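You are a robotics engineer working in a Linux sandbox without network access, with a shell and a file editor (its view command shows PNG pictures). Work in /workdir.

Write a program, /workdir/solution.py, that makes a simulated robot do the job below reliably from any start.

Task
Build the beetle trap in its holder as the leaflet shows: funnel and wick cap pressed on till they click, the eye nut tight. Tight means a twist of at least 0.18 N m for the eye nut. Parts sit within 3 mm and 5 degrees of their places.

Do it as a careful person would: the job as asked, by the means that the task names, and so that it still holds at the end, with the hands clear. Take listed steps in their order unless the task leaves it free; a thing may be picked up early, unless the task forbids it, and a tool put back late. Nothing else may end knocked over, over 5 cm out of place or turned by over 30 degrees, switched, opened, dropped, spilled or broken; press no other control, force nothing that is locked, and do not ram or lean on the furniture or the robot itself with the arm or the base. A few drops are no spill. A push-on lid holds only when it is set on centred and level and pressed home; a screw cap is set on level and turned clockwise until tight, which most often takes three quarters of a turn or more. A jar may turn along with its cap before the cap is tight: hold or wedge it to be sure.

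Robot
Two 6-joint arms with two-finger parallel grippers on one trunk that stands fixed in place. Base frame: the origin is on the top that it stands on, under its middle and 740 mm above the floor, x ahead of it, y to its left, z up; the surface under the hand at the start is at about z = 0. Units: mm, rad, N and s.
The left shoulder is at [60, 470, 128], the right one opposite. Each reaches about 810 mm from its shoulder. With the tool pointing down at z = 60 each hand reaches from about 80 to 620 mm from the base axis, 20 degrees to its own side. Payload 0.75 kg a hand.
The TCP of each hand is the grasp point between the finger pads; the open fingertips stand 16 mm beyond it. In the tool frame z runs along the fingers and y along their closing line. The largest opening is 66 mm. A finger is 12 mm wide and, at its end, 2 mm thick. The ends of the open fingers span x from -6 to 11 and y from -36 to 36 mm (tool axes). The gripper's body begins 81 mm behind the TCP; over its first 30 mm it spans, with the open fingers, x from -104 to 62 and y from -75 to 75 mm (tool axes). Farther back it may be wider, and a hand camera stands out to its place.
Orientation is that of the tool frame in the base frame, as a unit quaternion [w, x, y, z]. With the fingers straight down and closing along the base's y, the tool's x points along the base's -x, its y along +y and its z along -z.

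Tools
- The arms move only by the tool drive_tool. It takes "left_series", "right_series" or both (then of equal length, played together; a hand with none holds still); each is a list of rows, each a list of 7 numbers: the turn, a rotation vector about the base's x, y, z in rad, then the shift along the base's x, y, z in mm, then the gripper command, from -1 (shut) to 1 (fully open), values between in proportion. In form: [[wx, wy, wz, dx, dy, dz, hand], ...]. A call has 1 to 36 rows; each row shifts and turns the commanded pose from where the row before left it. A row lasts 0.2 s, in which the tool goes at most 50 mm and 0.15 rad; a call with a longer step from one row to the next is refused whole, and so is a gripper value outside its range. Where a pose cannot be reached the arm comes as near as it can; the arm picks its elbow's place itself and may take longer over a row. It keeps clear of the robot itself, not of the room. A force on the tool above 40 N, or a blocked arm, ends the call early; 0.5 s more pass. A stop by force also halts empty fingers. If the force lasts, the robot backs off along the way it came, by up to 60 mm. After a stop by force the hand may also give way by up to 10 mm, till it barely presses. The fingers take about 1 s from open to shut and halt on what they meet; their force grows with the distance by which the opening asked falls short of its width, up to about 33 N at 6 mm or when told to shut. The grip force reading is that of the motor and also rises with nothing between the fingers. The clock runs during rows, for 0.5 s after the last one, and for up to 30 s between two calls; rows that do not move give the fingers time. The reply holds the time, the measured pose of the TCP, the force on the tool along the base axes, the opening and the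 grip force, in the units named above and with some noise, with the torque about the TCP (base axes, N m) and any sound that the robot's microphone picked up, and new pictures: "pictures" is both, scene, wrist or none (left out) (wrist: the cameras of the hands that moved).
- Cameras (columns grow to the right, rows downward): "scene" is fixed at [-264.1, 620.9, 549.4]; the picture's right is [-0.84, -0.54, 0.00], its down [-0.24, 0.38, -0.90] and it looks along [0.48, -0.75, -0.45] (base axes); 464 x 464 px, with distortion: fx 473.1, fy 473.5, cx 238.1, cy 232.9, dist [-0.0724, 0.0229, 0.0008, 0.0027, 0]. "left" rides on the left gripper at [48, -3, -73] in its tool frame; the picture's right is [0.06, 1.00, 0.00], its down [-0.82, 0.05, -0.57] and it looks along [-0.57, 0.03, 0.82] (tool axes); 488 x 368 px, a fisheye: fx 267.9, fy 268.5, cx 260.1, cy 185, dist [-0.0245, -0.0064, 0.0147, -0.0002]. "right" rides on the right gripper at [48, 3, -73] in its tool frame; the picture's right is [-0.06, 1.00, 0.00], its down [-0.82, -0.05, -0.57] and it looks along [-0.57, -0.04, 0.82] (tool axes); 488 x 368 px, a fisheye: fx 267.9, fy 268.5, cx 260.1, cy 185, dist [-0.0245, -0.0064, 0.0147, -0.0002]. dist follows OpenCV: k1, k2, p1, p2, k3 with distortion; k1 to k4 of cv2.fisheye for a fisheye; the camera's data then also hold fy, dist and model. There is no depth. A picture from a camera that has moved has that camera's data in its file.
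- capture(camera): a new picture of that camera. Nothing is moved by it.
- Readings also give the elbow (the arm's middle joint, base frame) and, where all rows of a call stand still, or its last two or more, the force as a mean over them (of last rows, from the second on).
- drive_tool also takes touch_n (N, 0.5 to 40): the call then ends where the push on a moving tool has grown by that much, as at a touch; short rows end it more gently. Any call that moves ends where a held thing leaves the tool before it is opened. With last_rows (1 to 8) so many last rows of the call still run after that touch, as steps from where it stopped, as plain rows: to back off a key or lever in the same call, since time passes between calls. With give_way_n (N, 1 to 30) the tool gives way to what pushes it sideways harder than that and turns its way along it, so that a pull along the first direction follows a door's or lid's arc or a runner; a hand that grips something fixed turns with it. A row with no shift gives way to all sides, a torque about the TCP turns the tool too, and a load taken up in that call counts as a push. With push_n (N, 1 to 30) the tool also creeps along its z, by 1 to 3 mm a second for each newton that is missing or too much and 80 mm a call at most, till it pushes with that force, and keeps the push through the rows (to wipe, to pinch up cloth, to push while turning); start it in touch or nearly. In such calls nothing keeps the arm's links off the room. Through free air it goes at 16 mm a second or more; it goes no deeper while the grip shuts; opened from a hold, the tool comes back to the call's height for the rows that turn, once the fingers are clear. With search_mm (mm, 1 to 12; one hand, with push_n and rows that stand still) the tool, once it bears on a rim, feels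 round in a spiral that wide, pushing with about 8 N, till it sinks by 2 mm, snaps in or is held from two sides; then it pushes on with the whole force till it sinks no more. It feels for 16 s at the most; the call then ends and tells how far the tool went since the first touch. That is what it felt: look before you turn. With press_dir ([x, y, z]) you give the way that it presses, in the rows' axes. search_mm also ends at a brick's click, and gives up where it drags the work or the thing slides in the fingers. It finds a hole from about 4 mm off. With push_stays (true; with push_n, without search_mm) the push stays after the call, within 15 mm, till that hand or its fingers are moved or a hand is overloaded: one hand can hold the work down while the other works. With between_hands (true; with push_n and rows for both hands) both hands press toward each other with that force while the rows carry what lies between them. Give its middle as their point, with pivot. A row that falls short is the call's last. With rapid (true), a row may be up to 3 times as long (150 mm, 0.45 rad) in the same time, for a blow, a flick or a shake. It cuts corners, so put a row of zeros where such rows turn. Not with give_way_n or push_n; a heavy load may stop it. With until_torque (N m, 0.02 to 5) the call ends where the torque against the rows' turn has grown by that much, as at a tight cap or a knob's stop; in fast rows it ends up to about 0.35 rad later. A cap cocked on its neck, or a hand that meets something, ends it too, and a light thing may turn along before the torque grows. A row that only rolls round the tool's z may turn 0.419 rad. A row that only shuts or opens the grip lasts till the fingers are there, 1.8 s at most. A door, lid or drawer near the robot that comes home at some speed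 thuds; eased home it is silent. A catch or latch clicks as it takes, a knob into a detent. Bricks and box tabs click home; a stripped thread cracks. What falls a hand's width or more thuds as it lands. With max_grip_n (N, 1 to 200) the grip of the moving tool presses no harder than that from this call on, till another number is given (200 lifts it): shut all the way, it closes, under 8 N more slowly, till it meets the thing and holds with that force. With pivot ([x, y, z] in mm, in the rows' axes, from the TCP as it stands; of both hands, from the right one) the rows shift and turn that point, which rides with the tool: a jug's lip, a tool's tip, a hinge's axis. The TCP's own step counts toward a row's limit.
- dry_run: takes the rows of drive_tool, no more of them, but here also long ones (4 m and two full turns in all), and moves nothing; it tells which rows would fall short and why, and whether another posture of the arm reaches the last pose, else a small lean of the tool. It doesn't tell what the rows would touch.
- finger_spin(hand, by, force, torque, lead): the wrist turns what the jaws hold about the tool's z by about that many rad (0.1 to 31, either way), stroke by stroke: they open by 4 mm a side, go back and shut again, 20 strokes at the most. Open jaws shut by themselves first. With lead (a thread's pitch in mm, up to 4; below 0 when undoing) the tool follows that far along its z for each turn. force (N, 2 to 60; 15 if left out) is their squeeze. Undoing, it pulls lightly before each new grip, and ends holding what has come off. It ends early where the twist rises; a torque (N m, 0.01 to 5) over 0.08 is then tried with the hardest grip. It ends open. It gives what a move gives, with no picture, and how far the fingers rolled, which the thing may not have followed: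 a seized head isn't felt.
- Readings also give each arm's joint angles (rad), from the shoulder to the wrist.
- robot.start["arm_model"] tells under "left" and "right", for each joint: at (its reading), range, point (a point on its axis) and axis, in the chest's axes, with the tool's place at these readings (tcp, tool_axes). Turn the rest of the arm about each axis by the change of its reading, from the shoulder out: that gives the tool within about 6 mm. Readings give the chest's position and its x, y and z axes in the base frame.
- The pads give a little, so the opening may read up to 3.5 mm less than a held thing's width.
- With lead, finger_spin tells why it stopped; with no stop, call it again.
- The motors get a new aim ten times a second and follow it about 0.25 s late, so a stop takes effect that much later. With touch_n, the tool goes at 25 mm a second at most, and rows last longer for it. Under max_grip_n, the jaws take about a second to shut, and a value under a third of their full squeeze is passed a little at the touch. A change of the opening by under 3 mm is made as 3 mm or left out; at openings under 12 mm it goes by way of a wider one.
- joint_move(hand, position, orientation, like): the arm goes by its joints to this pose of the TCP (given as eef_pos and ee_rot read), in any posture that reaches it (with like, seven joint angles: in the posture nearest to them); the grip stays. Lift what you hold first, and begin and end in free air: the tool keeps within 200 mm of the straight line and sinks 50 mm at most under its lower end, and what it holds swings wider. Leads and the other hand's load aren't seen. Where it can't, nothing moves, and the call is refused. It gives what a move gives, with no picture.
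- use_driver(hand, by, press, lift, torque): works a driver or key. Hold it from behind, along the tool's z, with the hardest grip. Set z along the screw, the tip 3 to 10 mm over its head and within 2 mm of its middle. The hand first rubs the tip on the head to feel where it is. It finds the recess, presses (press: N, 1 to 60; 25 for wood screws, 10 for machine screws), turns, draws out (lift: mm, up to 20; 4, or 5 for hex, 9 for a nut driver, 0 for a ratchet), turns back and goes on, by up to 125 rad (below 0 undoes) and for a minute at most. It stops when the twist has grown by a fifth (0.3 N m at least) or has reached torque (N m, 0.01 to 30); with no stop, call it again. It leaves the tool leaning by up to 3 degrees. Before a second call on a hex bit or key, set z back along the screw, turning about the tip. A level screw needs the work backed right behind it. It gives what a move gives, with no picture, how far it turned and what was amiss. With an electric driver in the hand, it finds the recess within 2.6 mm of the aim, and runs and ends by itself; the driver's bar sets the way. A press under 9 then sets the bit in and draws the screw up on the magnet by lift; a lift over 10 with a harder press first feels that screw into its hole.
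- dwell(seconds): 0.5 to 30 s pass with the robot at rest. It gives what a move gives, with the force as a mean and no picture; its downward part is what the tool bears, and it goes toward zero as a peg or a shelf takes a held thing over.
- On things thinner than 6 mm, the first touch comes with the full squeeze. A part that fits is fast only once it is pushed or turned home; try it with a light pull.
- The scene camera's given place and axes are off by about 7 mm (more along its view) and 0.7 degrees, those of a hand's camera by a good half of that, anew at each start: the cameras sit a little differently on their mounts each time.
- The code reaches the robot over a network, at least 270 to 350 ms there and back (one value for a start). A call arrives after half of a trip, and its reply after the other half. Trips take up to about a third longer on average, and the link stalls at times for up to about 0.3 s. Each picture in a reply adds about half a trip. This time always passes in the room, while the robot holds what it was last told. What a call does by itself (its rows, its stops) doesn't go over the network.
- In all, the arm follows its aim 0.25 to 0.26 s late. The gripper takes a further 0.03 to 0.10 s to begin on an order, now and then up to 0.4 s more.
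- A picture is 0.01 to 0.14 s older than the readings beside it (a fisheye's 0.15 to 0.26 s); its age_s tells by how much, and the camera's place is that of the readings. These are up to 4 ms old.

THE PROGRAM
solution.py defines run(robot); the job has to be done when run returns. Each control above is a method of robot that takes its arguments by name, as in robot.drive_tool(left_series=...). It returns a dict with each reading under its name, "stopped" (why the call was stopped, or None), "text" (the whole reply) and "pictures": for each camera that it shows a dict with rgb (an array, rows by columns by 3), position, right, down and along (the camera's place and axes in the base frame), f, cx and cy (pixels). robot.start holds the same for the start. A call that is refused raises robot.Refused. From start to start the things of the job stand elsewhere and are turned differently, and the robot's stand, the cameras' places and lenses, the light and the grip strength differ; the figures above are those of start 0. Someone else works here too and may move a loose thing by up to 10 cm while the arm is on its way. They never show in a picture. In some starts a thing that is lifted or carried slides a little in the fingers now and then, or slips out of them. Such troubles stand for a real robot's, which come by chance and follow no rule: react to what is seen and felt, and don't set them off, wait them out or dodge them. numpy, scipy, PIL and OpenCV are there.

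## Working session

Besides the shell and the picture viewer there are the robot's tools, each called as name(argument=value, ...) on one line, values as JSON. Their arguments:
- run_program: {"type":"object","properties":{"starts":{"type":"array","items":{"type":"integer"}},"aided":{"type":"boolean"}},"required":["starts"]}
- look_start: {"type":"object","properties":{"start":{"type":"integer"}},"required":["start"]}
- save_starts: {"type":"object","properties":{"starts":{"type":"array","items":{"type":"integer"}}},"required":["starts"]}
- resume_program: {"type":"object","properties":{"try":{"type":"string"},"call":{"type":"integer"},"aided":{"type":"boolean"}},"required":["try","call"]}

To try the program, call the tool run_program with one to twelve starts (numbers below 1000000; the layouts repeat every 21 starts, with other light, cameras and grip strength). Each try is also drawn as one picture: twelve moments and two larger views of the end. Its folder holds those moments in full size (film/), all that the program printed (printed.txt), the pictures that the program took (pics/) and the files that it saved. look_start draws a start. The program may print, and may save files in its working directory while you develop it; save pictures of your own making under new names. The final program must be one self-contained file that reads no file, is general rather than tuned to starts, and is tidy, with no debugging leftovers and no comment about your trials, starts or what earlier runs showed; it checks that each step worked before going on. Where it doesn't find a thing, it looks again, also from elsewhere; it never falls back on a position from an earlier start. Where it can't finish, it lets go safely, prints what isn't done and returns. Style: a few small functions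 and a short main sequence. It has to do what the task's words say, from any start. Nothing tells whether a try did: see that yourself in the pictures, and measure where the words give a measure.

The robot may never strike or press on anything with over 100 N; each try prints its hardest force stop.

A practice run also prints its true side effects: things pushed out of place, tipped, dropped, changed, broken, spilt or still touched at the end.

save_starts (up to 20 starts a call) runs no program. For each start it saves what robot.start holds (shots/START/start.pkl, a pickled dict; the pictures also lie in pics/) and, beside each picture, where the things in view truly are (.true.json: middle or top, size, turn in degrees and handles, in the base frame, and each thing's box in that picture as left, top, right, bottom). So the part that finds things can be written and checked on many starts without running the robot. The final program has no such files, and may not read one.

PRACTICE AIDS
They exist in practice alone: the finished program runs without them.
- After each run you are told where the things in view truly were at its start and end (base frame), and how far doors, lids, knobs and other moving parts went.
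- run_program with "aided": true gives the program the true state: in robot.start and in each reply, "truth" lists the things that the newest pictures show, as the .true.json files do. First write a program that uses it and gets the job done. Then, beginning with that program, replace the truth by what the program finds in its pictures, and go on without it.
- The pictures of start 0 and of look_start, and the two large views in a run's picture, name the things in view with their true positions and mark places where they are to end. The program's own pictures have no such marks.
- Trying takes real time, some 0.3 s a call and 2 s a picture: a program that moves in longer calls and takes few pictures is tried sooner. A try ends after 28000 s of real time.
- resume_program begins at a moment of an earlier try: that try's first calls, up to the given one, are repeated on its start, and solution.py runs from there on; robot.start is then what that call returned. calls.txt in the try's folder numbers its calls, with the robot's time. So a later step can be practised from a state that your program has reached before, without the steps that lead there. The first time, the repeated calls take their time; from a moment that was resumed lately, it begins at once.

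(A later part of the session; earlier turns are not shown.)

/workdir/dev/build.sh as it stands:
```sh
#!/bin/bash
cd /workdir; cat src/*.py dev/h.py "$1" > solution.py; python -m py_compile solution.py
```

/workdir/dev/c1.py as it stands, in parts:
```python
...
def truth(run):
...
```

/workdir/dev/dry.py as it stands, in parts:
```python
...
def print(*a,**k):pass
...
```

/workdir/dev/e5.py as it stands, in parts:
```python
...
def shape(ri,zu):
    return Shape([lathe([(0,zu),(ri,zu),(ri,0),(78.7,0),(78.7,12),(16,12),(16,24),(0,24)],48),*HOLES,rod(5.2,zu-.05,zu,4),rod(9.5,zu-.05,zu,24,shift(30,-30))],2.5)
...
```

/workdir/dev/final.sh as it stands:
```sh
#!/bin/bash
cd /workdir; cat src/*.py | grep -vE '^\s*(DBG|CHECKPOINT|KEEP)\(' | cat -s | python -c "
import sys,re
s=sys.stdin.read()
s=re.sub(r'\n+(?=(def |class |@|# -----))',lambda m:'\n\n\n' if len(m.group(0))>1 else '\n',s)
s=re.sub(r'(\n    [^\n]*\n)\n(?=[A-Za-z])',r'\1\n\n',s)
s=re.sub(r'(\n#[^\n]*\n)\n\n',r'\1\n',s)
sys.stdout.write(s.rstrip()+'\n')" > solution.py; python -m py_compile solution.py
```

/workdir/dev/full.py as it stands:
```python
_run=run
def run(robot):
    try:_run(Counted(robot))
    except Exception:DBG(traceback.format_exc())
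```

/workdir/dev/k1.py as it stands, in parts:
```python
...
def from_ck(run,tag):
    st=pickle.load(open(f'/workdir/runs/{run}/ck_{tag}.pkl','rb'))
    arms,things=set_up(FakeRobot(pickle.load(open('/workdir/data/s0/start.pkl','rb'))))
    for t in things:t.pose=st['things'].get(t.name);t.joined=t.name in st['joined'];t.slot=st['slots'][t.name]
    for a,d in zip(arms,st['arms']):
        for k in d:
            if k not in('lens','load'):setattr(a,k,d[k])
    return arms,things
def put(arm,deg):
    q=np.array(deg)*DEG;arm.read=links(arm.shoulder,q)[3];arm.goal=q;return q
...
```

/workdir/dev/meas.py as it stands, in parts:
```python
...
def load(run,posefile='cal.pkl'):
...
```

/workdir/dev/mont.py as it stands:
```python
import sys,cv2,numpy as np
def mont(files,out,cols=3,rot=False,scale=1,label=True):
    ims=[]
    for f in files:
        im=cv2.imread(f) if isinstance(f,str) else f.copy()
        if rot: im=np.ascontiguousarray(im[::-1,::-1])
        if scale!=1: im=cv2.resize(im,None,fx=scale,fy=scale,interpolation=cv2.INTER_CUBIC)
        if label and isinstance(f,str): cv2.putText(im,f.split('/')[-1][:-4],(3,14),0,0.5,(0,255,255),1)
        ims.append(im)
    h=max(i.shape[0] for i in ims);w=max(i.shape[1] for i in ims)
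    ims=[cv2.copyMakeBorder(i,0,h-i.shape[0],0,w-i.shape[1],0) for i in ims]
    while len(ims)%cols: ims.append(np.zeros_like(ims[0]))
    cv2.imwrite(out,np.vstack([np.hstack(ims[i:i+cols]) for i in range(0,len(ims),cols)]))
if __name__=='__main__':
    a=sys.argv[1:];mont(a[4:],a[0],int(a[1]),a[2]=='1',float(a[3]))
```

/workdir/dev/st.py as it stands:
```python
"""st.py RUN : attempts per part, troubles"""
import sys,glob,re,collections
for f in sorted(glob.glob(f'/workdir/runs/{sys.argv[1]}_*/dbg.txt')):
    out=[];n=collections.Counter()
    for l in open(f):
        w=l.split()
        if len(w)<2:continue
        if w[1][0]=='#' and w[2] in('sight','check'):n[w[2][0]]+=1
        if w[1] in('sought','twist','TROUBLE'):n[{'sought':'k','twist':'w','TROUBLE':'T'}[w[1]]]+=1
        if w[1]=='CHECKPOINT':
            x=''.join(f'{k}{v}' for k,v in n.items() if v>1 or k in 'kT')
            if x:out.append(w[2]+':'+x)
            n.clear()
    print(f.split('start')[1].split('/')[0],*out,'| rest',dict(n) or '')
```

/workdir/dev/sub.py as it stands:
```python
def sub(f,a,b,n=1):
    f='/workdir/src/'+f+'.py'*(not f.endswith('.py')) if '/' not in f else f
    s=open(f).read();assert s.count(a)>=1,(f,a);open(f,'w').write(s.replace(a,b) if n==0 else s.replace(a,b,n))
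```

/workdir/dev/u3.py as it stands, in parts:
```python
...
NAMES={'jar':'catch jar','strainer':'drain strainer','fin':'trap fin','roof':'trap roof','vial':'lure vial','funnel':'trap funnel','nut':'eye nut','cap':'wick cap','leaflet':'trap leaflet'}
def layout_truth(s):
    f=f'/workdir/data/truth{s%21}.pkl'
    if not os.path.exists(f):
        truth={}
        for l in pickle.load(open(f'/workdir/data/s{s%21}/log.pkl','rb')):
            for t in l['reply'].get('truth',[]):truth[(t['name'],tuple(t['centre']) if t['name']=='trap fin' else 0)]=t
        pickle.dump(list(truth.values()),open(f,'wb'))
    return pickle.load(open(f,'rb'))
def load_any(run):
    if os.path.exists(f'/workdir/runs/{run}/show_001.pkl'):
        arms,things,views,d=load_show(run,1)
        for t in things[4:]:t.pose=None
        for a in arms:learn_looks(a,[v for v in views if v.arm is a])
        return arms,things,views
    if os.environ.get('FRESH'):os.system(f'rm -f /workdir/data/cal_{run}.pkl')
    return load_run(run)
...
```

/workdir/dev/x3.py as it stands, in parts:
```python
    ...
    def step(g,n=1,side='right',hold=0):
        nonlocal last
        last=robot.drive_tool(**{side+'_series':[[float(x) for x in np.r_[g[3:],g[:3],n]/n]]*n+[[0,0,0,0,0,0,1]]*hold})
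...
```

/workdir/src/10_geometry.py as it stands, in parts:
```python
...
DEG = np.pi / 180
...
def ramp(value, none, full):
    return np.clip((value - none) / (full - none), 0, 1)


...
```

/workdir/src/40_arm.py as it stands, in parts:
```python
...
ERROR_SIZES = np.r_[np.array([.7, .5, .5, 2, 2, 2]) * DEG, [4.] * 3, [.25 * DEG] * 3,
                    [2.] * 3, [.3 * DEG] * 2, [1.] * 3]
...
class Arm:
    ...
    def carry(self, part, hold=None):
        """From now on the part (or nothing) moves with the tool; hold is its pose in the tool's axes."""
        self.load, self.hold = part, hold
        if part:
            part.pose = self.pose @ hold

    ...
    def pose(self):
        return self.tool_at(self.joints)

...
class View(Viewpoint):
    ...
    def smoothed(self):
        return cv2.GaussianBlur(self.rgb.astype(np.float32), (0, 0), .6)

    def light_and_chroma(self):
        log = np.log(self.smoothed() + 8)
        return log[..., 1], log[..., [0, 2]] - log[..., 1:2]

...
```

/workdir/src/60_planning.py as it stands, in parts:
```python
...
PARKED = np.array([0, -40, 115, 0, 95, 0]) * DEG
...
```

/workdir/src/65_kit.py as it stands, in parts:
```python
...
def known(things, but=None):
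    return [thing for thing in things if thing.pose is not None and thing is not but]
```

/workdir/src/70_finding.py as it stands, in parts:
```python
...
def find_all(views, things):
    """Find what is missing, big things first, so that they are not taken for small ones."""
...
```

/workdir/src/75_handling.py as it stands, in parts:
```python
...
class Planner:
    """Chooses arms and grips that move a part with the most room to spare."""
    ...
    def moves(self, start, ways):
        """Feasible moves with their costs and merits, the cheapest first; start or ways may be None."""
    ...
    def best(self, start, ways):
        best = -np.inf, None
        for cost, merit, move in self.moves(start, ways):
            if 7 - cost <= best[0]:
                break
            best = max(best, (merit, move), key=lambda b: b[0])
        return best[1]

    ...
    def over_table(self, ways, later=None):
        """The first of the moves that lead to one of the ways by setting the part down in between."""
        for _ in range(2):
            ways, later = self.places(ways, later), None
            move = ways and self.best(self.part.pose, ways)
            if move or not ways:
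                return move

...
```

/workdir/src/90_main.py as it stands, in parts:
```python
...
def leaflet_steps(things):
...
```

View /workdir/m1.png

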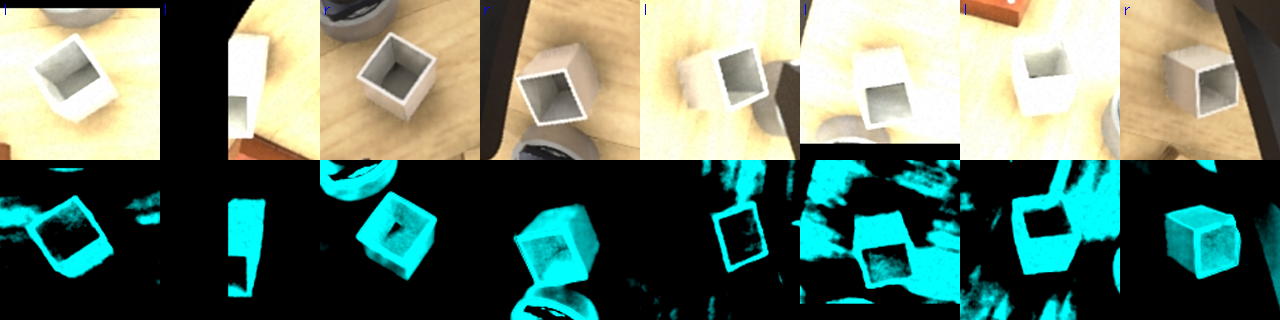

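```bash
cd /workdir/dev; export OMP_NUM_THREADS=1 OPENBLAS_NUM_THREADS=1; cat > u5.py <<'E'
from u3 import *
for run in sys.argv[1:]:
    run=os.path.basename(run);arms,things,views=load_any(run);out=[]
    for a in arms:
        vs=[v for v in views if v.arm is a and v.pose[2,2]<-.9]
        C=np.concatenate([v.light_and_chroma()[1][~v.masked] for v in vs]);G=np.concatenate([v.smoothed()[...,1][~v.masked] for v in vs])
        out+=[a.side[0],np.median(C,0),np.median(C[G<225],0),'%.2f'%(G<225).mean()]
    print(run[9:],*out)
E
python u5.py ../runs/062_* ../runs/055_start20[037] ../runs/050_start{46,72} ../runs/046_start34
```

```text
101 l [ 0.17 -0.33] [ 0.2  -0.36] 0.68 r [ 0.21 -0.35] [ 0.23 -0.37] 0.83
1013 l [ 0.15 -0.32] [ 0.16 -0.33] 0.94 r [ 0.18 -0.36] [ 0.19 -0.38] 0.81
1053 l [ 0.19 -0.33] [ 0.19 -0.33] 1.00 r [ 0.16 -0.32] [ 0.16 -0.32] 0.99
1086 l [ 0.19 -0.34] [ 0.19 -0.34] 0.96 r [ 0.14 -0.31] [ 0.17 -0.32] 0.67
1095 l [ 0.19 -0.34] [ 0.2  -0.35] 0.88 r [ 0.23 -0.36] [ 0.24 -0.37] 0.85
129 l [ 0.2  -0.35] [ 0.2  -0.35] 1.00 r [ 0.17 -0.3 ] [ 0.18 -0.32] 0.76
135 l [ 0.13 -0.29] [ 0.14 -0.31] 0.78 r [ 0.16 -0.29] [ 0.18 -0.32] 0.77
153 l [ 1.03 -1.28] [ 1.03 -1.28] 1.00 r [ 0.21 -0.39] [ 0.22 -0.4 ] 0.98
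200 l [ 0.2  -0.35] [ 0.2  -0.35] 1.00 r [ 0.21 -0.34] [ 0.21 -0.34] 1.00
203 l [ 0.15 -0.29] [ 0.16 -0.3 ] 0.85 r [ 0.17 -0.29] [ 0.17 -0.3 ] 0.86
207 l [ 0.   -0.15] [ 0.19 -0.28] 0.23 r [ 0.18 -0.32] [ 0.19 -0.32] 0.94
46 l [ 0.2  -0.39] [ 0.21 -0.4 ] 0.83 r [ 0.2  -0.33] [ 0.22 -0.35] 0.80
72 l [ 0.18 -0.34] [ 0.19 -0.35] 0.87 r [ 0.18 -0.32] [ 0.19 -0.33] 0.90
34 l [ 0.21 -0.36] [ 0.22 -0.38] 0.84 r [ 0.23 -0.36] [ 0.23 -0.37] 0.95
```

```bash
cd /workdir/dev; export OMP_NUM_THREADS=1 OPENBLAS_NUM_THREADS=1; python - <<'E'
from sub import sub
sub('40_arm','''            contrast = np.clip((self.arm.wood[0] - self.arm.wood[1]) / .33, .45, 1)
            return ramp((b - r) / contrast, .13, .27) * ramp(r, .1, 0) * lit * (1 - glare) * (1 - red)''','''            return ramp(b - r, .13, .27) * ramp(r, .1, 0) * lit * (1 - glare) * (1 - red)''')
sub('45_calibration','''    from_above = [view.light_and_chroma()[1][~fingers] for view in views if view.pose[2, 2] < -.9]
''','''    from_above = [v.light_and_chroma()[1][~fingers & (v.rgb[..., 1] < 240)] for v in views if v.pose[2, 2] < -.9]
''')
sub('45_calibration','''    wood = (abs(chroma - view.arm.wood - [.02, -.03]) < [.11, .15]).all(2) & ~view.masked
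''','''    glaring = (view.rgb[..., 0] > 248) & (chroma[..., 0] < view.arm.wood[0]) & (chroma[..., 1] < -.08)
    wood = (glaring | (abs(chroma - view.arm.wood - [.02, -.03]) < [.11, .15]).all(2)) & ~view.masked
''')
sub('45_calibration','np.percentile([v.rgb.max(2) for v in views], 70, axis=0)','np.percentile([v.rgb.max(2) for v in views], 70, axis=0)')
E
cat > u6.py <<'E'
from u3 import *
ims=[]
for run in sys.argv[1:]:
    run=os.path.basename(run);arms,things,views=load_any(run)
    for a in arms:
        vs=[v for v in views if v.arm is a];v=vs[2];im=v.rgb[...,::-1].copy()
        bright=np.percentile([v.rgb[...,1] for v in vs],70,axis=0);f=cv2.dilate(np.uint8(bright<.62*np.median(bright[:100,100:])),np.ones((9,9),np.uint8))
        for m,c in((v.masked,(255,0,0)),(f,(0,255,0))):im[cv2.morphologyEx(np.uint8(m),cv2.MORPH_GRADIENT,np.ones((3,3),np.uint8))>0]=c
        ims.append(im)
mont(ims,'/workdir/m.png',4,True,.62)
E
ls -d ../runs/062_* ../runs/055_start20[037] | FRESH=1 xargs -P2 -n1 python u3.py; python u6.py 055_start207 062_start153 062_start1053 062_start101
```

```text
055 203 roof 63 fin  68 funn 57 hold 61 leaf 65 jar 58 stra 52 cap 66 nut 68 vial 64 | roof:14 fin 1:8 fin 2:7 fin 3:6 fin 4:6 funnel:11 jar:10 cap:12 nut:12 vial:10
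055 200 roof 64 fin  64 funn 54 hold 59 leaf 70 jar 57 stra 54 cap 71 nut 66 vial 44 |
055 207 roof 65 fin  58 funn 63 hold 57 leaf 74 jar 47 stra 54 cap 70 nut 67 vial 62 |
062 101 roof 61 fin  63 funn 64 hold 58 leaf 72 jar 52 stra 53 cap 56 cap 14 cap 29 nut 63 vial 62 | fin 3:6 fin 4:6 cap? vial:7
062 1013 roof 58 fin  59 funn 60 hold 59 leaf 73 jar 58 stra 56 cap 71 nut 65 vial 49 |
062 1053 roof 66 fin  72 funn 64 hold 66 leaf 72 jar 61 stra 55 cap 73 nut 70 vial 65 |
062 1086 roof 64 fin  69 funn 66 hold 62 leaf 72 jar 52 stra 57 cap 70 nut 68 vial 50 |
062 1095 roof 63 fin  63 funn 64 hold 61 leaf 71 jar 58 stra 54 cap 68 nut 66 vial 65 |
062 129 roof 62 fin  61 funn 61 hold 63 leaf 70 jar 54 stra 55 cap 72 nut 70 vial 63 |
062 135 roof 64 fin  62 funn 63 hold 59 leaf 59 jar 63 stra 55 cap 72 nut 69 vial 50 |
062 153 roof 65 fin  56 funn 62 hold 50 leaf 70 jar 59 stra 57 cap 74 nut 64 vial 68 |
```

View /workdir/m.png

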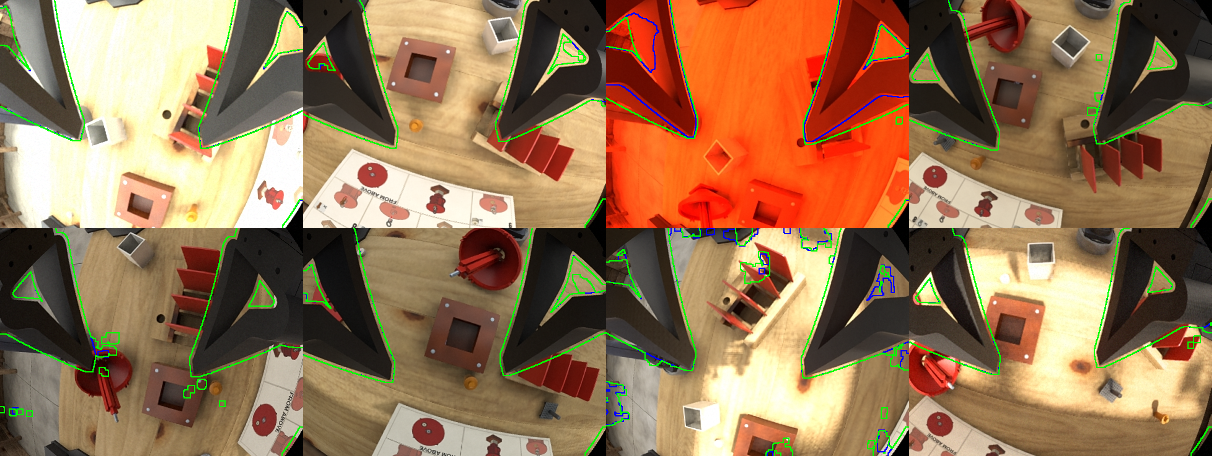

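```bash
cd /workdir/dev; export OMP_NUM_THREADS=1 OPENBLAS_NUM_THREADS=1; cat > u7.py <<'E'
from u3 import *
for run in sys.argv[1:]:
    run=os.path.basename(run);arms,things,views=load_any(run);find_all(views,things);tr=layout_truth(int(run[9:]));A=[];B=[]
    for t in known(things[4:]):
        c=[x['centre'] for x in tr if x['name']==NAMES.get(t.name.split()[0])]
        if c and t.name not in('leaflet','funnel','nut'):A.append(t.middle);B.append(min(c,key=lambda x:np.linalg.norm(x-t.middle)))
    A=np.array(A);B=np.array(B);a=A[:,0]+1j*A[:,1];b=B[:,0]+1j*B[:,1];k=np.linalg.lstsq(np.c_[b-b.mean(),b*0+1],a-b.mean(),rcond=None)[0]
    print(run,'scale %.4f rot %.2f shift %.1f %.1f res %.1f z %.1f'%(abs(k[0]),np.angle(k[0])/DEG,k[1].real,k[1].imag,abs(k[0]*(b-b.mean())+k[1]+b.mean()-a).max(),(A-B)[:,2].mean()))
    for x in arms:print('  ',x.errors/ERROR_SIZES)
E
echo 055_start203 062_start101 055_start205 055_start206 | xargs -P2 -n2 python u7.py; python - <<'E'
from mont import mont
import glob
D='/workdir/runs/055_start205/pics/'
mont([D+x+'.png' for x in('109_right','117_right','151_right','153_right')],'/workdir/m.png',4,True,.65)
E
```

```text
055_start203 scale 0.9967 rot -0.83 shift -7.9 -3.5 res 0.6 z -0.7
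   [-1.7   0.38  0.11  0.69 -0.05  1.01 -0.09 -0.28  1.88  0.18 -0.83  0.14 -0.17 -1.38 -0.34  0.11 -0.7   0.01 -0.47 -0.53]
   [ 0.85 -0.37  0.59 -2.16  1.83  0.08 -0.33 -0.67  0.58  0.71 -0.71  0.04  0.17  1.38 -0.37 -2.44 -0.36 -0.31  0.28 -0.15]
062_start101 scale 0.9976 rot 0.33 shift -3.9 3.6 res 1.1 z -0.8
   [-0.15  0.69  0.78  0.84  0.52  0.37 -0.84  0.11  1.42  0.39  0.79  0.04 -0.31 -0.01  0.05  0.48 -1.62 -0.13 -0.49 -0.26]
   [-1.57  0.61  0.61  2.16 -0.08 -0.01  1.1  -0.28 -1.06 -0.32 -0.18  0.02  0.31  0.01  0.43  1.05 -1.48 -0.16 -0.8  -0.55]
055_start205 scale 0.9979 rot 0.58 shift -3.2 3.4 res 0.7 z -0.7
   [ 0.45 -0.5   0.79  0.4   0.76 -0.37 -0.38  0.34 -0.94 -0.17  0.33 -0.06 -0.01 -0.31 -0.15  0.28  0.44 -0.53 -0.17 -0.31]
   [-0.32 -0.62 -0.34  1.13 -0.19 -1.42  0.69  0.56 -1.74  1.53 -1.36 -0.2   0.01  0.31 -0.49  0.6   1.33 -0.26 -0.75 -0.86]
055_start206 scale 0.9965 rot 0.37 shift -4.1 3.7 res 0.6 z -0.8
   [-0.17  0.8   0.8   0.84  0.51  0.32 -0.64  0.61  0.77 -1.62 -0.16  0.01 -0.33 -0.01  0.    0.34 -2.   -0.06 -0.32 -0.22]
   [-1.55  0.77  0.56  2.15 -0.08 -0.27  0.06 -0.41 -1.77  0.43  0.49 -0.01  0.33  0.01  0.21  1.21 -1.9  -0.12 -1.01 -0.72]
```

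View /workdir/m.png

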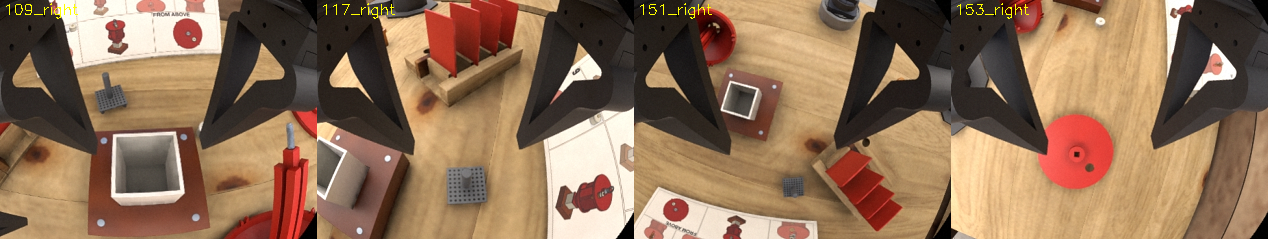

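```bash
cd /workdir/dev; export OMP_NUM_THREADS=1 OPENBLAS_NUM_THREADS=1; cat drop2.py; for s in 61 65 68 70 71; do echo == $s; ls ../runs/054_start$s/ck*|xargs -n1 basename | tr '\n' ' '; grep -vE " (follow|grip|take|find) " ../runs/054_start$s/dbg.txt | tail -n +3 | cut -c1-140 | uniq -f1 | head -14; done
```

```text
_DROP={}
_play2=Arm.play
def _dropping(s,path,*a,**k):
    p=s.load
    if p and p.name in _DROP and len(path):
        z0=_DROP.setdefault('z'+p.name,p.middle[2])
        for i,q in enumerate(path):
            if carry(s.tool_at(q)@s.hold,p.shape.middle)[2]-z0>_DROP[p.name]:
                del _DROP[p.name];_play2(s,path[:i+1]);DBG('DROP',p.name,p.middle);s.set_fingers(s.width+5);s.set_fingers(0.)
                return _play2(s,path[i:],*a,**k)
    return _play2(s,path,*a,**k)
Arm.play=_dropping
def run(robot):
    try:
        arms,things=set_up(Counted(robot));steps=leaflet_steps(things);views=first_survey(arms);calibrate(arms,views);find_all(views,things);KEEP(views,arms);CHECKPOINT(arms,'found')
        k=(0,1,2,8,9,10)[START()%6];step=steps[k];_DROP[step.part.name]=(70,130)[START()//6%2]
        with imagined(steps[:k]):ways=step.ways
        step.hunches=lambda things:[step.part.last_pose]*step.part.lost
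        def act():
            step.locate(arms);CHECKPOINT(arms,'located');mv=fetch(arms,step.part,ways);travel(mv.arm,mv.arm.joints_at(shift(z=100*(k<3))@mv.way[0]@inv(mv.arm.hold)));watch_hold(mv.arm)
        persist(arms,steps,act,6);DBG('GOT IT')
    except Exception:DBG(traceback.format_exc()[-300:])
== 61
ck_found.pkl ck_located.pkl c56 CHECKPOINT located t=141 real=326 cpu=44
c56 moves strainer ('right', 20)
c59 #2 recheck strainer 73 [-0.2 -0.0 -0.3 0.0 -0.1 0.1] E<-5 0 -1 t0 y1> 0s
c66 DROP strainer [374.5 4.2 102.5]
c68 TROUBLE the strainer slipped out of the hand
c123 KEEP 3
c123 #4 shows_at strainer 3 [0.1 1.3 1.7 0.7 -1.1 5.9] E<-94 98 90 t-107 y0> 1s
c123 CHECKPOINT located t=383 real=561 cpu=57
c123 TROUBLE no hand can bring the strainer to its place
c124 CHECKPOINT located t=415 real=709 cpu=102
c124 TROUBLE no hand can bring the strainer to its place
c124 CHECKPOINT located t=415 real=797 cpu=145
c124 TROUBLE no hand can bring the strainer to its place
c124 CHECKPOINT located t=415 real=862 cpu=186
== 65
ck_found.pkl ck_located.pkl c56 CHECKPOINT located t=146 real=315 cpu=39
c56 moves cap ('right', 0)
c59 #2 recheck cap 76 [0.7 -0.1 -0.3 -0.2 -0.1 -1.0] E<9 1 -1 t0 y0> 0s
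c66 DROP cap [175.0 -312.5 82.9]
c68 TROUBLE the cap slipped out of the hand
c129 KEEP 3
c129 #4 shows_at cap 3 [-3.6 0.7 -0.0 0.0 -0.1 -0.1] E<14 44 73 t-152 y0> 1s
c129 CHECKPOINT located t=399 real=557 cpu=56
c129 TROUBLE no hand can bring the cap to its place
c132 CHECKPOINT located t=436 real=700 cpu=105
c132 TROUBLE no hand can bring the cap to its place
c132 CHECKPOINT located t=436 real=789 cpu=150
c132 TROUBLE no hand can bring the cap to its place
c132 CHECKPOINT located t=436 real=853 cpu=190
== 68
ck_found.pkl ck_located.pkl c56 CHECKPOINT located t=142 real=300 cpu=39
c56 moves funnel ('right', 30)
c59 #2 recheck funnel 74 [0.9 -0.5 0.1 0.3 0.3 -0.1] E<1 -4 -0 t-0 y0> 0s
c66 DROP funnel [340.8 -166.0 214.9]
c68 TROUBLE the funnel slipped out of the hand
c102 KEEP 3
c102 #4 shows_at funnel 8 [0.5 0.2 -1.1 0.8 -0.3 -1.3] E<-167 -65 166 t-96 y0> 2s
c102 CHECKPOINT located t=323 real=466 cpu=49
c102 TROUBLE no hand can bring the funnel to its place
c102 CHECKPOINT located t=323 real=509 cpu=64
c102 TROUBLE no hand can bring the funnel to its place
c102 CHECKPOINT located t=323 real=553 cpu=76
c102 TROUBLE no hand can bring the funnel to its place
c102 CHECKPOINT located t=323 real=591 cpu=91
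== 70
ck_found.pkl ck_located.pkl c56 CHECKPOINT located t=150 real=293 cpu=38
c56 moves vial ('right', 30)
c59 #2 recheck vial 46 [0.3 0.4 0.1 0.1 -0.1 -0.6] E<-1 1 -0 t1 y0> 0s
c66 DROP vial [210.2 -11.6 161.4]
c67 SOUND heard: thud
c68 TROUBLE the vial slipped out of the hand
c114 KEEP 3
c114 #4 shows_at vial 5 [6.0 1.0 -0.1 -0.7 0.4 -0.4] E<21 75 150 t-80 y0> 1s
c114 CHECKPOINT located t=375 real=502 cpu=50
c114 TROUBLE no hand can bring the vial to its place
c116 CHECKPOINT located t=410 real=652 cpu=97
c116 TROUBLE no hand can bring the vial to its place
c116 CHECKPOINT located t=410 real=742 cpu=141
c116 TROUBLE no hand can bring the vial to its place
== 71
ck_found.pkl ck_located.pkl c56 CHECKPOINT located t=145 real=279 cpu=37
c56 TROUBLE no hand can bring the cap to its place
c56 CHECKPOINT located t=145 real=382 cpu=76
c56 TROUBLE no hand can bring the cap to its place
c56 CHECKPOINT located t=145 real=423 cpu=115
c56 TROUBLE no hand can bring the cap to its place
c56 CHECKPOINT located t=145 real=464 cpu=155
c56 TROUBLE no hand can bring the cap to its place
c56 CHECKPOINT located t=145 real=511 cpu=196
c56 TROUBLE no hand can bring the cap to its place
c56 CHECKPOINT located t=145 real=651 cpu=244
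c56 TROUBLE no hand can bring the cap to its place
c56 Traceback (most recent call last):
  File "solution.py", line 2222, in run
```

```bash
cd /workdir/dev; export OMP_NUM_THREADS=1 OPENBLAS_NUM_THREADS=1; cat > u8.py <<'E'
from k1 import *
import collections
for s in map(int,sys.argv[1:]):
    arms,things=from_ck(f'054_start{s}','located');steps=leaflet_steps(things);k=(0,1,2,8,9,10)[s%6];step=steps[k];part=step.part
    for a in arms:put(a,PARKED/DEG);a.width=66
    for st in steps[:k]:st.part.pose=st.base.pose@st.seats[0]
    P=Planner(arms,part);t=time.time()
    m=list(P.moves(part.pose,None))
    print(s,part.name,part.middle,'z axis',part.pose[:3,2],'pickable',len(m),'best',bool(P.best(part.pose,step.ways)),'over',bool(P.over_table(step.ways)),'%.0fs'%(time.time()-t))
    print('   near',sorted((round(cKDTree(carry(t.pose,t.shape.cloud)).query(carry(part.pose,part.shape.cloud))[0].min()),t.name) for t in known(things,part))[:3])
E
echo 61 65 68 70 71 | xargs -P2 -n1 python u8.py
```

```text
61 strainer [462.6  -93.63  14.3 ] z axis [ 0.24 -0.91 -0.34] pickable 0 best False over False 42s
   near [(17, 'leaflet'), (89, 'holder'), (128, 'jar')]
65 cap [ 164.65 -355.38    9.21] z axis [ 0.22 -0.34 -0.92] pickable 2 best False over False 45s
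   near [(42, 'right foot'), (159, 'holder'), (204, 'jar')]
68 funnel [ 509.81 -104.77   47.14] z axis [ 0.37  0.81 -0.46] pickable 0 best False over False 12s
   near [(5, 'leaflet'), (83, 'holder'), (114, 'jar')]
70 vial [190.31 -85.06  11.44] z axis [0.99 0.09 0.11] pickable 0 best False over False 41s
   near [(0, 'cap'), (6, 'holder'), (41, 'jar')]
71 cap [ 176.02 -401.86    9.45] z axis [-0. -0.  1.] pickable 9 best True over True 37s
   near [(20, 'right foot'), (193, 'holder'), (234, 'funnel')]
```

```bash
cd /workdir/dev; export OMP_NUM_THREADS=1 OPENBLAS_NUM_THREADS=1; python - <<'E'
import pickle,glob,numpy as np
for f in sorted(glob.glob('/workdir/runs/0[45][089]_*/truth.pkl')):
    first={};out=[]
    with open(f,'rb') as h:
        while True:
            try:n,tr,_=pickle.load(h)
            except EOFError:break
            for t in tr:
                if t['name'] in('trap leaflet','fin rack'):
                    c=np.array(t['centre']);p=first.setdefault(t['name'],c)
                    if np.linalg.norm(c-p)>1.9:out.append((t['name'][4:9],n,(c-p)[:2].tolist()));first[t['name']]=c
    if out:print(f[14:-10],*out)
E
cd ..; dev/final.sh; awk 'length>120' solution.py; dev/build.sh dev/full.py
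```

```text
049_start68 ('rack', 315, [0.0, -2.0])
050_start64 ('rack', 286, [2.0, -4.0])
050_start65 ('rack', 251, [0.0, -2.0])
050_start72 ('rack', 255, [0.0, -6.0])
050_start76 (' leaf', 417, [2.0, 0.0])
050_start77 ('rack', 309, [0.0, -5.0])
```

run_program(starts=[207,153,101,135,129,1053], aided=true)

```text
start 207: the program ran to its end; ended at 1729 s after 543 calls; force stops 0; side effects: none; picture: runs/063_start207/film.png
truly, at the start (base frame, mm): catch jar middle [126.0, 5.0, 38.0], turned 122.0 degrees; drain strainer middle [205.0, -320.0, 29.0], turned 94.0 degrees; trap fin middle [351.0, 167.0, 70.0], turned -14.0 degrees; trap fin middle [340.0, 124.0, 70.0], turned -14.0 degrees; trap fin middle [329.0, 80.0, 70.0], turned -14.0 degrees; trap fin middle [318.0, 36.0, 70.0], turned -14.0 degrees; trap roof middle [441.0, -538.0, 12.0], turned -144.0 degrees; lure vial middle [355.0, -116.0, 30.0], turned -28.0 degrees; trap funnel middle [325.0, -361.0, 77.0], turned -100.0 degrees; eye nut middle [189.0, -390.0, 8.0], turned 140.0 degrees; wick cap middle [-1.0, -329.0, 10.0], turned -48.0 degrees; fin rack middle [311.0, 108.0, 22.0], turned -104.0 degrees
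truly, at the end (base frame, mm): catch jar middle [240.0, -139.0, 46.0], turned 179.0 degrees; drain strainer middle [240.0, -139.0, 41.0], turned 0.0 degrees; trap fin middle [240.0, -179.0, 179.0], turned -90.0 degrees; trap fin middle [200.0, -139.0, 179.0], turned 180.0 degrees; trap fin middle [240.0, -99.0, 179.0], turned 90.0 degrees; trap fin middle [280.0, -140.0, 179.0], turned 0.0 degrees; trap roof middle [240.0, -139.0, 247.0], turned -90.0 degrees; lure vial middle [211.0, -169.0, 237.0], turned -53.0 degrees; trap funnel middle [240.0, -139.0, 174.0], turned 0.0 degrees; eye nut middle [240.0, -139.0, 284.0], turned -170.0 degrees; wick cap middle [211.0, -169.0, 267.0], turned -110.0 degrees
The trap is built.

start 153: the program ran to its end; ended at 1880 s after 596 calls; force stops 0; side effects: none; picture: runs/063_start153/film.png
truly, at the start (base frame, mm): catch jar middle [166.0, -38.0, 38.0], turned 152.0 degrees; drain strainer middle [437.0, -287.0, 29.0], turned 54.0 degrees; trap fin middle [337.0, 169.0, 70.0], turned 23.0 degrees; trap fin middle [355.0, 128.0, 70.0], turned 23.0 degrees; trap fin middle [372.0, 86.0, 70.0], turned 23.0 degrees; trap fin middle [389.0, 45.0, 70.0], turned 23.0 degrees; trap roof middle [367.0, -545.0, 12.0], turned -119.0 degrees; lure vial middle [454.0, -176.0, 30.0], turned -136.0 degrees; trap funnel middle [169.0, -208.0, 77.0], turned 144.0 degrees; eye nut middle [170.0, -325.0, 8.0], turned -142.0 degrees; wick cap middle [193.0, -566.0, 10.0], turned 110.0 degrees; trap leaflet middle [617.0, -174.0, 133.0], turned -95.0 degrees
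truly, at the end (base frame, mm): catch jar middle [291.0, -140.0, 46.0], turned -90.0 degrees; trap fin middle [290.0, -180.0, 179.0], turned -91.0 degrees; trap fin middle [251.0, -139.0, 179.0], turned 179.0 degrees; trap fin middle [330.0, -141.0, 179.0], turned -2.0 degrees; trap roof middle [290.0, -140.0, 247.0], turned -91.0 degrees; lure vial middle [260.0, -171.0, 237.0], turned -95.0 degrees; trap funnel middle [291.0, -140.0, 174.0], turned -91.0 degrees; eye nut middle [291.0, -140.0, 284.0], turned -171.0 degrees; wick cap middle [260.0, -171.0, 267.0], turned -18.0 degrees
the cap is not where it was; trying again
The trap is built.

start 101: the program ran to its end; ended at 2100 s after 639 calls; force stops 0; side effects: none; picture: runs/063_start101/film.png
truly, at the start (base frame, mm): catch jar middle [131.0, -114.0, 38.0], turned -74.0 degrees; drain strainer middle [374.0, 109.0, 29.0], turned 65.0 degrees; trap fin middle [249.0, 233.0, 70.0], turned -28.0 degrees; trap fin middle [228.0, 193.0, 70.0], turned -28.0 degrees; trap fin middle [206.0, 154.0, 70.0], turned -28.0 degrees; trap fin middle [185.0, 114.0, 70.0], turned -28.0 degrees; trap roof middle [321.0, -498.0, 12.0], turned -100.0 degrees; lure vial middle [425.0, 276.0, 30.0], turned -51.0 degrees; trap funnel middle [410.0, -268.0, 77.0], turned -88.0 degrees; eye nut middle [134.0, -343.0, 8.0], turned -140.0 degrees; wick cap middle [176.0, -191.0, 10.0], turned -75.0 degrees; fin rack middle [196.0, 185.0, 22.0], turned -118.0 degrees; trap leaflet middle [651.0, -163.0, 133.0], turned -102.0 degrees
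truly, at the end (base frame, mm): catch jar middle [290.0, -140.0, 46.0], turned 179.0 degrees; trap fin middle [290.0, -180.0, 179.0], turned -91.0 degrees; trap fin middle [250.0, -140.0, 179.0], turned 180.0 degrees; trap fin middle [291.0, -101.0, 179.0], turned 89.0 degrees; trap fin middle [329.0, -140.0, 179.0], turned -1.0 degrees; trap roof middle [291.0, -140.0, 247.0], turned -92.0 degrees; lure vial middle [259.0, -169.0, 237.0], turned 18.0 degrees; trap funnel middle [290.0, -140.0, 174.0], turned -91.0 degrees; eye nut middle [290.0, -140.0, 284.0], turned -168.0 degrees; wick cap middle [259.0, -169.0, 267.0], turned -95.0 degrees; fin rack middle [196.0, 184.0, 22.0], turned -118.0 degrees
the strainer does not sit as it should; trying again
The trap is built.

start 135: the program ran to its end; ended at 1689 s after 536 calls; force stops 0; side effects: none; picture: runs/063_start135/film.png
truly, at the start (base frame, mm): catch jar middle [190.0, -19.0, 38.0], turned -56.0 degrees; drain strainer middle [429.0, -190.0, 29.0], turned -130.0 degrees; trap fin middle [432.0, 127.0, 70.0], turned -34.0 degrees; trap fin middle [408.0, 89.0, 70.0], turned -34.0 degrees; trap fin middle [383.0, 52.0, 70.0], turned -34.0 degrees; trap fin middle [358.0, 14.0, 70.0], turned -34.0 degrees; trap roof middle [262.0, -488.0, 12.0], turned 71.0 degrees; lure vial middle [144.0, 227.0, 30.0], turned 122.0 degrees; trap funnel middle [106.0, -222.0, 77.0], turned 3.0 degrees; eye nut middle [268.0, -320.0, 8.0], turned 0.0 degrees; wick cap middle [234.0, -237.0, 10.0], turned 151.0 degrees; fin rack middle [375.0, 83.0, 22.0], turned -124.0 degrees
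truly, at the end (base frame, mm): catch jar middle [290.0, -140.0, 46.0], turned -90.0 degrees; drain strainer middle [291.0, -141.0, 41.0], turned -91.0 degrees; trap fin middle [289.0, -180.0, 179.0], turned -91.0 degrees; trap fin middle [250.0, -139.0, 179.0], turned 179.0 degrees; trap fin middle [290.0, -101.0, 179.0], turned 90.0 degrees; trap fin middle [330.0, -140.0, 179.0], turned -1.0 degrees; trap roof middle [290.0, -139.0, 247.0], turned -91.0 degrees; lure vial middle [258.0, -169.0, 237.0], turned 143.0 degrees; trap funnel middle [290.0, -140.0, 174.0], turned -1.0 degrees; eye nut middle [290.0, -140.0, 284.0], turned 41.0 degrees; wick cap middle [258.0, -169.0, 267.0], turned 50.0 degrees
The trap is built.

start 129: the program ran to its end; ended at 1944 s after 660 calls; force stops 0; side effects: none; picture: runs/063_start129/film.png
truly, at the start (base frame, mm): catch jar middle [138.0, 282.0, 38.0], turned 58.0 degrees; drain strainer middle [403.0, 235.0, 29.0], turned 92.0 degrees; trap fin middle [308.0, 230.0, 70.0], turned -3.0 degrees; trap fin middle [306.0, 185.0, 70.0], turned -3.0 degrees; trap fin middle [304.0, 140.0, 70.0], turned -3.0 degrees; trap fin middle [302.0, 95.0, 70.0], turned -3.0 degrees; trap roof middle [288.0, -394.0, 12.0], turned 100.0 degrees; lure vial middle [372.0, 0.0, 30.0], turned -58.0 degrees; trap funnel middle [152.0, -46.0, 77.0], turned 151.0 degrees; eye nut middle [408.0, -201.0, 8.0], turned 133.0 degrees; wick cap middle [152.0, -349.0, 10.0], turned 2.0 degrees; fin rack middle [281.0, 163.0, 22.0], turned -93.0 degrees; trap leaflet middle [576.0, 77.0, 133.0], turned -91.0 degrees
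truly, at the end (base frame, mm): catch jar middle [290.0, -41.0, 46.0], turned -90.0 degrees; trap fin middle [290.0, -80.0, 179.0], turned -90.0 degrees; trap fin middle [250.0, -41.0, 179.0], turned -180.0 degrees; trap fin middle [290.0, -1.0, 179.0], turned 90.0 degrees; trap fin middle [330.0, -40.0, 179.0], turned 0.0 degrees; trap roof middle [290.0, -41.0, 247.0], turned -89.0 degrees; lure vial middle [261.0, -72.0, 237.0], turned 2.0 degrees; trap funnel middle [290.0, -41.0, 174.0], turned -180.0 degrees; eye nut middle [290.0, -41.0, 284.0], turned -160.0 degrees; wick cap middle [261.0, -72.0, 267.0], turned 177.0 degrees; fin rack middle [281.0, 163.0, 22.0], turned -93.0 degrees
the strainer does not go in; trying again
The trap is built.

start 1053: the program ran to its end; ended at 1840 s after 602 calls; force stops 0; side effects: none; picture: runs/063_start1053/film.png
truly, at the start (base frame, mm): catch jar middle [138.0, 282.0, 38.0], turned 58.0 degrees; drain strainer middle [403.0, 235.0, 29.0], turned 92.0 degrees; trap fin middle [308.0, 230.0, 70.0], turned -3.0 degrees; trap fin middle [306.0, 185.0, 70.0], turned -3.0 degrees; trap fin middle [304.0, 140.0, 70.0], turned -3.0 degrees; trap fin middle [302.0, 95.0, 70.0], turned -3.0 degrees; trap roof middle [288.0, -394.0, 12.0], turned 100.0 degrees; lure vial middle [372.0, 0.0, 30.0], turned -58.0 degrees; trap funnel middle [152.0, -46.0, 77.0], turned 151.0 degrees; eye nut middle [408.0, -200.0, 8.0], turned 133.0 degrees; wick cap middle [152.0, -349.0, 10.0], turned 2.0 degrees; fin rack middle [281.0, 163.0, 22.0], turned -93.0 degrees; trap leaflet middle [576.0, 77.0, 133.0], turned -91.0 degrees
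truly, at the end (base frame, mm): catch jar middle [290.0, -40.0, 46.0], turned -179.0 degrees; trap fin middle [291.0, -80.0, 179.0], turned -89.0 degrees; trap fin middle [250.0, -41.0, 179.0], turned -179.0 degrees; trap fin middle [289.0, -1.0, 179.0], turned 91.0 degrees; trap fin middle [330.0, -39.0, 179.0], turned 1.0 degrees; trap roof middle [291.0, -40.0, 247.0], turned -89.0 degrees; lure vial middle [262.0, -71.0, 237.0], turned 31.0 degrees; trap funnel middle [290.0, -40.0, 174.0], turned -89.0 degrees; eye nut middle [290.0, -40.0, 284.0], turned 160.0 degrees; wick cap middle [262.0, -71.0, 267.0], turned 177.0 degrees; fin rack middle [281.0, 163.0, 22.0], turned -92.0 degrees
The trap is built.
```

```bash
cd /workdir; python dev/st.py 063; cat > dev/last.py <<'E'
import pickle,glob,sys
for f in sorted(glob.glob(f'/workdir/runs/{sys.argv[1]}_*/truth.pkl')):
    S=None;F=None
    with open(f,'rb') as h:
        while True:
            try:n,tr,_=pickle.load(h)
            except EOFError:break
            for t in tr:
                if t['name']=='drain strainer':S=n,t['centre'],t['tilt'],t['yaw']
            fins=[t['centre'] for t in tr if t['name']=='trap fin']
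            if len(fins)==4:F=n,[c[2] for c in fins]
    print(f[14:-10],S,F)
E
python dev/last.py 063; for s in 101 129; do sed -n '/CHECKPOINT jar/,/CHECKPOINT strainer/p' runs/063_start$s/dbg.txt | grep -v "follow \[.* \(74\|71\|68\|48\|38\|28\|18\).0\]" | cut -c1-150 | head -40; done
```

```text
101 strainer:s2c3T1 nut:c2w10 | rest 
1053 funnel:s3 fin1:s3 nut:s3c2w10 | rest 
129 strainer:s13T1 nut:c2w10 | rest 
135 nut:c2w10 | rest 
153 nut:c2w10 cap:T1c2 | rest 
207 strainer:s3 nut:c2w10 | rest 
063_start101 (636, [290.0, -138.0, 41.0], 0, -1.0) (636, [179.0, 179.0, 179.0, 179.0])
063_start1053 (599, [291.0, -40.0, 41.0], 0, 1.0) (599, [179.0, 179.0, 179.0, 179.0])
063_start129 (656, [292.0, -42.0, 41.0], 0, -90.0) (656, [179.0, 179.0, 179.0, 179.0])
063_start135 (534, [291.0, -141.0, 41.0], 0, -91.0) (534, [179.0, 179.0, 179.0, 179.0])
063_start153 (593, [291.0, -140.0, 41.0], 0, 90.0) (593, [179.0, 179.0, 179.0, 179.0])
063_start207 (541, [240.0, -139.0, 41.0], 0, 0.0) (541, [179.0, 179.0, 179.0, 179.0])
c86 CHECKPOINT jar t=252 real=419 cpu=70
c86 over table strainer left [382.5 66.2 0.0]
c90 #5 recheck strainer 76 [-1.1 -0.5 -0.1 0.7 -0.4 -0.2] E<-5 3 -1 t1 y-0> 0s
c94 take [-1.0 -0.2 -0.4 0.2 -0.1 -0.0]
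c95 grip strainer 8.50 9.40 33.20
c98 #6 watch_hold strainer 78 [0.5 0.3 0.5 -2.0 -1.0 0.1] E<-4 5 -1 t2 y0> 0s
c101 set down [-0.6 -0.3 0.8 -0.1 0.3 0.3]
c103 moves strainer ('right', 20)
c106 #7 recheck strainer 87 [0.0 -1.8 -0.2 0.1 0.1 0.8] E<-3 4 -0 t0 y1> 0s
c110 take [1.4 1.0 -2.2 0.2 -0.0 0.3]
c111 grip strainer 8.50 9.40 33.10
c122 #8 sight strainer 57 79 [0.3 -1.3 0.8 0.3 0.0 -0.9] E<-3 4 1 t-1 y0> E<-2 4 -1 t0 y-0> 9s
c122 measured strainer [-2.9 -1.4 77.8 -0.5 0.4 -0.5]
c126 follow [0.0 0.0 58.0] [0.6 0.8 3.8 -0.1 0.1 0.3]
c131 follow [0.0 0.0 8.0] [1.1 2.4 -2.1 0.1 -0.2 -0.0]
c132 press 4 [2.2 1.9 3.7 -0.2 -0.4 -0.5] [2.0 1.6 20.4]
c133 relaxed [2.1 1.7 3.6 -0.4 -0.4 -0.6] [1.0 -7.8 6.3]
c140 #9 check strainer 53 67 [-1.1 0.1 0.4 -1.0 0.2 0.9] E<-3 4 3 t1 y-0> E<-3 4 -1 t0 y1> 3s
c140 measured strainer [1.2 1.3 4.8 -0.2 0.3 -1.0]
c147 #10 check strainer 51 72 [-0.4 -0.3 -1.0 0.2 0.2 0.1] E<-3 4 2 t1 y-0> E<-3 4 -1 t0 y1> 7s
c147 measured strainer [0.7 1.7 3.4 0.3 0.8 -0.9]
c147 TROUBLE the strainer does not sit as it should
c149 moves strainer ('right', 0)
c152 #11 recheck strainer 44 [0.7 -0.4 0.1 0.1 -0.5 0.0] E<-3 4 2 t1 y-0> 1s
c156 take [0.2 -0.4 0.0 0.1 -0.3 0.1]
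c157 grip strainer 8.50 9.40 32.60
c166 #12 sight strainer 60 71 [0.1 0.6 -2.1 1.0 -0.1 0.6] E<-3 5 1 t1 y0> E<-2 5 -1 t0 y0> 9s
c166 measured strainer [2.5 -0.6 80.8 -0.5 -1.6 0.8]
c170 follow [0.0 0.0 58.0] [0.9 -2.7 4.0 -0.7 -0.6 0.1]
c175 follow [0.0 0.0 8.0] [-0.3 0.8 -0.4 -0.0 0.0 0.3]
c176 press 4 [0.6 -0.1 1.0 -0.2 -0.1 0.1] [0.9 3.0 16.5]
c177 relaxed [0.6 -0.1 1.0 -0.2 -0.1 0.1] [-0.6 -0.9 10.8]
c185 #13 check strainer 50 69 [-0.9 1.4 0.7 -0.1 1.4 -0.0] E<-3 5 -1 t1 y-1> E<-3 5 -1 t0 y1> 3s
c185 measured strainer [0.9 1.2 0.3 1.0 0.0 -0.4]
c185 CHECKPOINT strainer t=577 real=786 cpu=146
c88 CHECKPOINT jar t=260 real=448 cpu=86
c88 moves strainer ('left', 10)
c91 #5 recheck strainer 69 [0.1 0.9 -0.3 -0.6 -0.1 -0.3] E<4 -3 -1 t1 y-1> 0s
c95 take [0.3 0.3 -0.3 -0.0 0.0 -0.1]
c96 grip strainer 8.50 9.40 33.70
c104 #6 sight strainer 67 75 [0.1 0.6 0.8 -0.2 -0.0 0.3] E<1 -3 0 t-0 y-0> E<1 -2 -1 t0 y-1> 0s
c104 measured strainer [1.0 0.2 73.6 0.2 -0.9 0.6]
c108 follow [0.0 0.0 58.0] [1.1 0.4 -1.7 0.0 -0.2 0.3]
c114 #7 sight strainer 71 75 [0.0 -0.3 0.2 -0.2 -0.7 0.1] E<1 -2 1 t0 y-1> E<1 -2 -1 t0 y-1> 0s
c114 measured strainer [-0.8 -0.3 43.7 -0.6 0.5 0.2]
c123 #8 sight strainer 62 75 [-0.1 0.4 -0.4 0.0 1.0 0.2] E<1 -2 -0 t1 y-0> E<2 -2 -0 t0 y-0> 3s
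c123 measured strainer [0.3 0.5 77.3 0.5 -0.0 -0.8]
c127 follow [0.0 0.0 58.0] [0.4 0.5 -0.8 -0.1 0.0 0.2]
c135 #9 sight strainer 54 75 [-0.4 0.1 -0.3 -0.1 0.5 -0.7] E<0 -2 -0 t-0 y-1> E<2 -2 -1 t0 y-1> 6s
c135 measured strainer [-0.3 0.7 23.1 0.6 0.6 -0.1]
c146 #10 sight strainer 66 76 [0.3 0.3 0.0 -0.0 -0.7 0.7] E<1 -2 -1 t-0 y-1> E<1 -2 -1 t0 y-0> 0s
c146 measured strainer [0.3 -2.7 78.5 -0.9 -0.1 0.6]
c150 follow [1.0 1.0 58.0] [-1.3 0.6 5.6 -0.1 0.5 -0.2]
c154 #11 sight strainer 75 69 [-0.1 0.6 0.8 0.6 -0.8 0.1] E<1 -2 0 t1 y-1> E<1 -2 -1 t0 y-1> 0s
c154 measured strainer [0.4 1.2 64.6 -0.4 0.3 2.0]
c161 #12 sight strainer 66 74 [0.2 -0.5 -0.4 0.3 0.8 -0.5] E<1 -2 0 t1 y-0> E<0 -1 -1 t1 y-0> 1s
c161 measured strainer [-0.4 0.8 79.4 0.3 0.3 -0.9]
c165 follow [-1.0 -1.0 58.0] [0.8 -1.9 6.1 -0.6 0.7 0.3]
c169 #13 sight strainer 86 79 [-0.5 -0.3 -0.5 -0.7 -0.6 -0.0] E<1 -2 -1 t0 y-1> E<1 -3 -1 t1 y-1> 0s
c169 measured strainer [-0.7 -2.2 63.7 -1.5 1.6 -1.1]
c176 #14 sight strainer 66 78 [0.5 -0.3 0.4 0.1 0.4 0.0] E<1 -2 -0 t0 y-1> E<1 -2 -1 t0 y-0> 0s
c176 measured strainer [-1.0 -0.3 81.9 0.2 0.0 0.4]
c180 follow [1.0 -1.0 58.0] [-0.3 -1.1 6.3 -0.4 0.8 0.2]
c184 #15 sight strainer 84 75 [-0.1 0.5 -0.0 -0.2 -0.0 1.6] E<0 -2 -0 t0 y1> E<0 -3 -1 t0 y-1> 0s
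c184 measured strainer [1.0 -1.8 64.3 -0.6 1.1 -1.5]
c191 #16 sight strainer 69 79 [-0.3 0.1 -0.3 -0.0 0.6 -0.8] E<1 -2 -0 t1 y0> E<0 -2 -1 t0 y-1> 0s
c191 measured strainer [0.5 -0.4 78.0 0.6 -0.0 -1.0]
c195 follow [-1.0 1.0 58.0] [-0.0 -0.7 5.4 -0.2 0.6 0.1]
c199 #17 sight strainer 77 76 [0.2 -0.4 -0.1 -0.3 0.7 -1.3] E<1 -2 -1 t0 y-1> E<1 -3 -1 t0 y-0> 0s
c199 measured strainer [-1.1 0.8 63.8 1.0 1.0 1.4]
c200 TROUBLE the strainer does not go in
c202 moves strainer ('left', 11)
c210 #18 sight strainer 68 72 [0.6 0.1 1.6 -0.2 -0.7 1.1] E<2 -2 1 t-1 y-1> E<1 -3 -1 t1 y-1> 0s
c210 measured strainer [0.6 0.4 75.5 -0.7 -0.9 0.0]
c214 follow [0.0 0.0 58.0] [0.9 -0.7 -0.7 0.3 -0.1 0.2]
```

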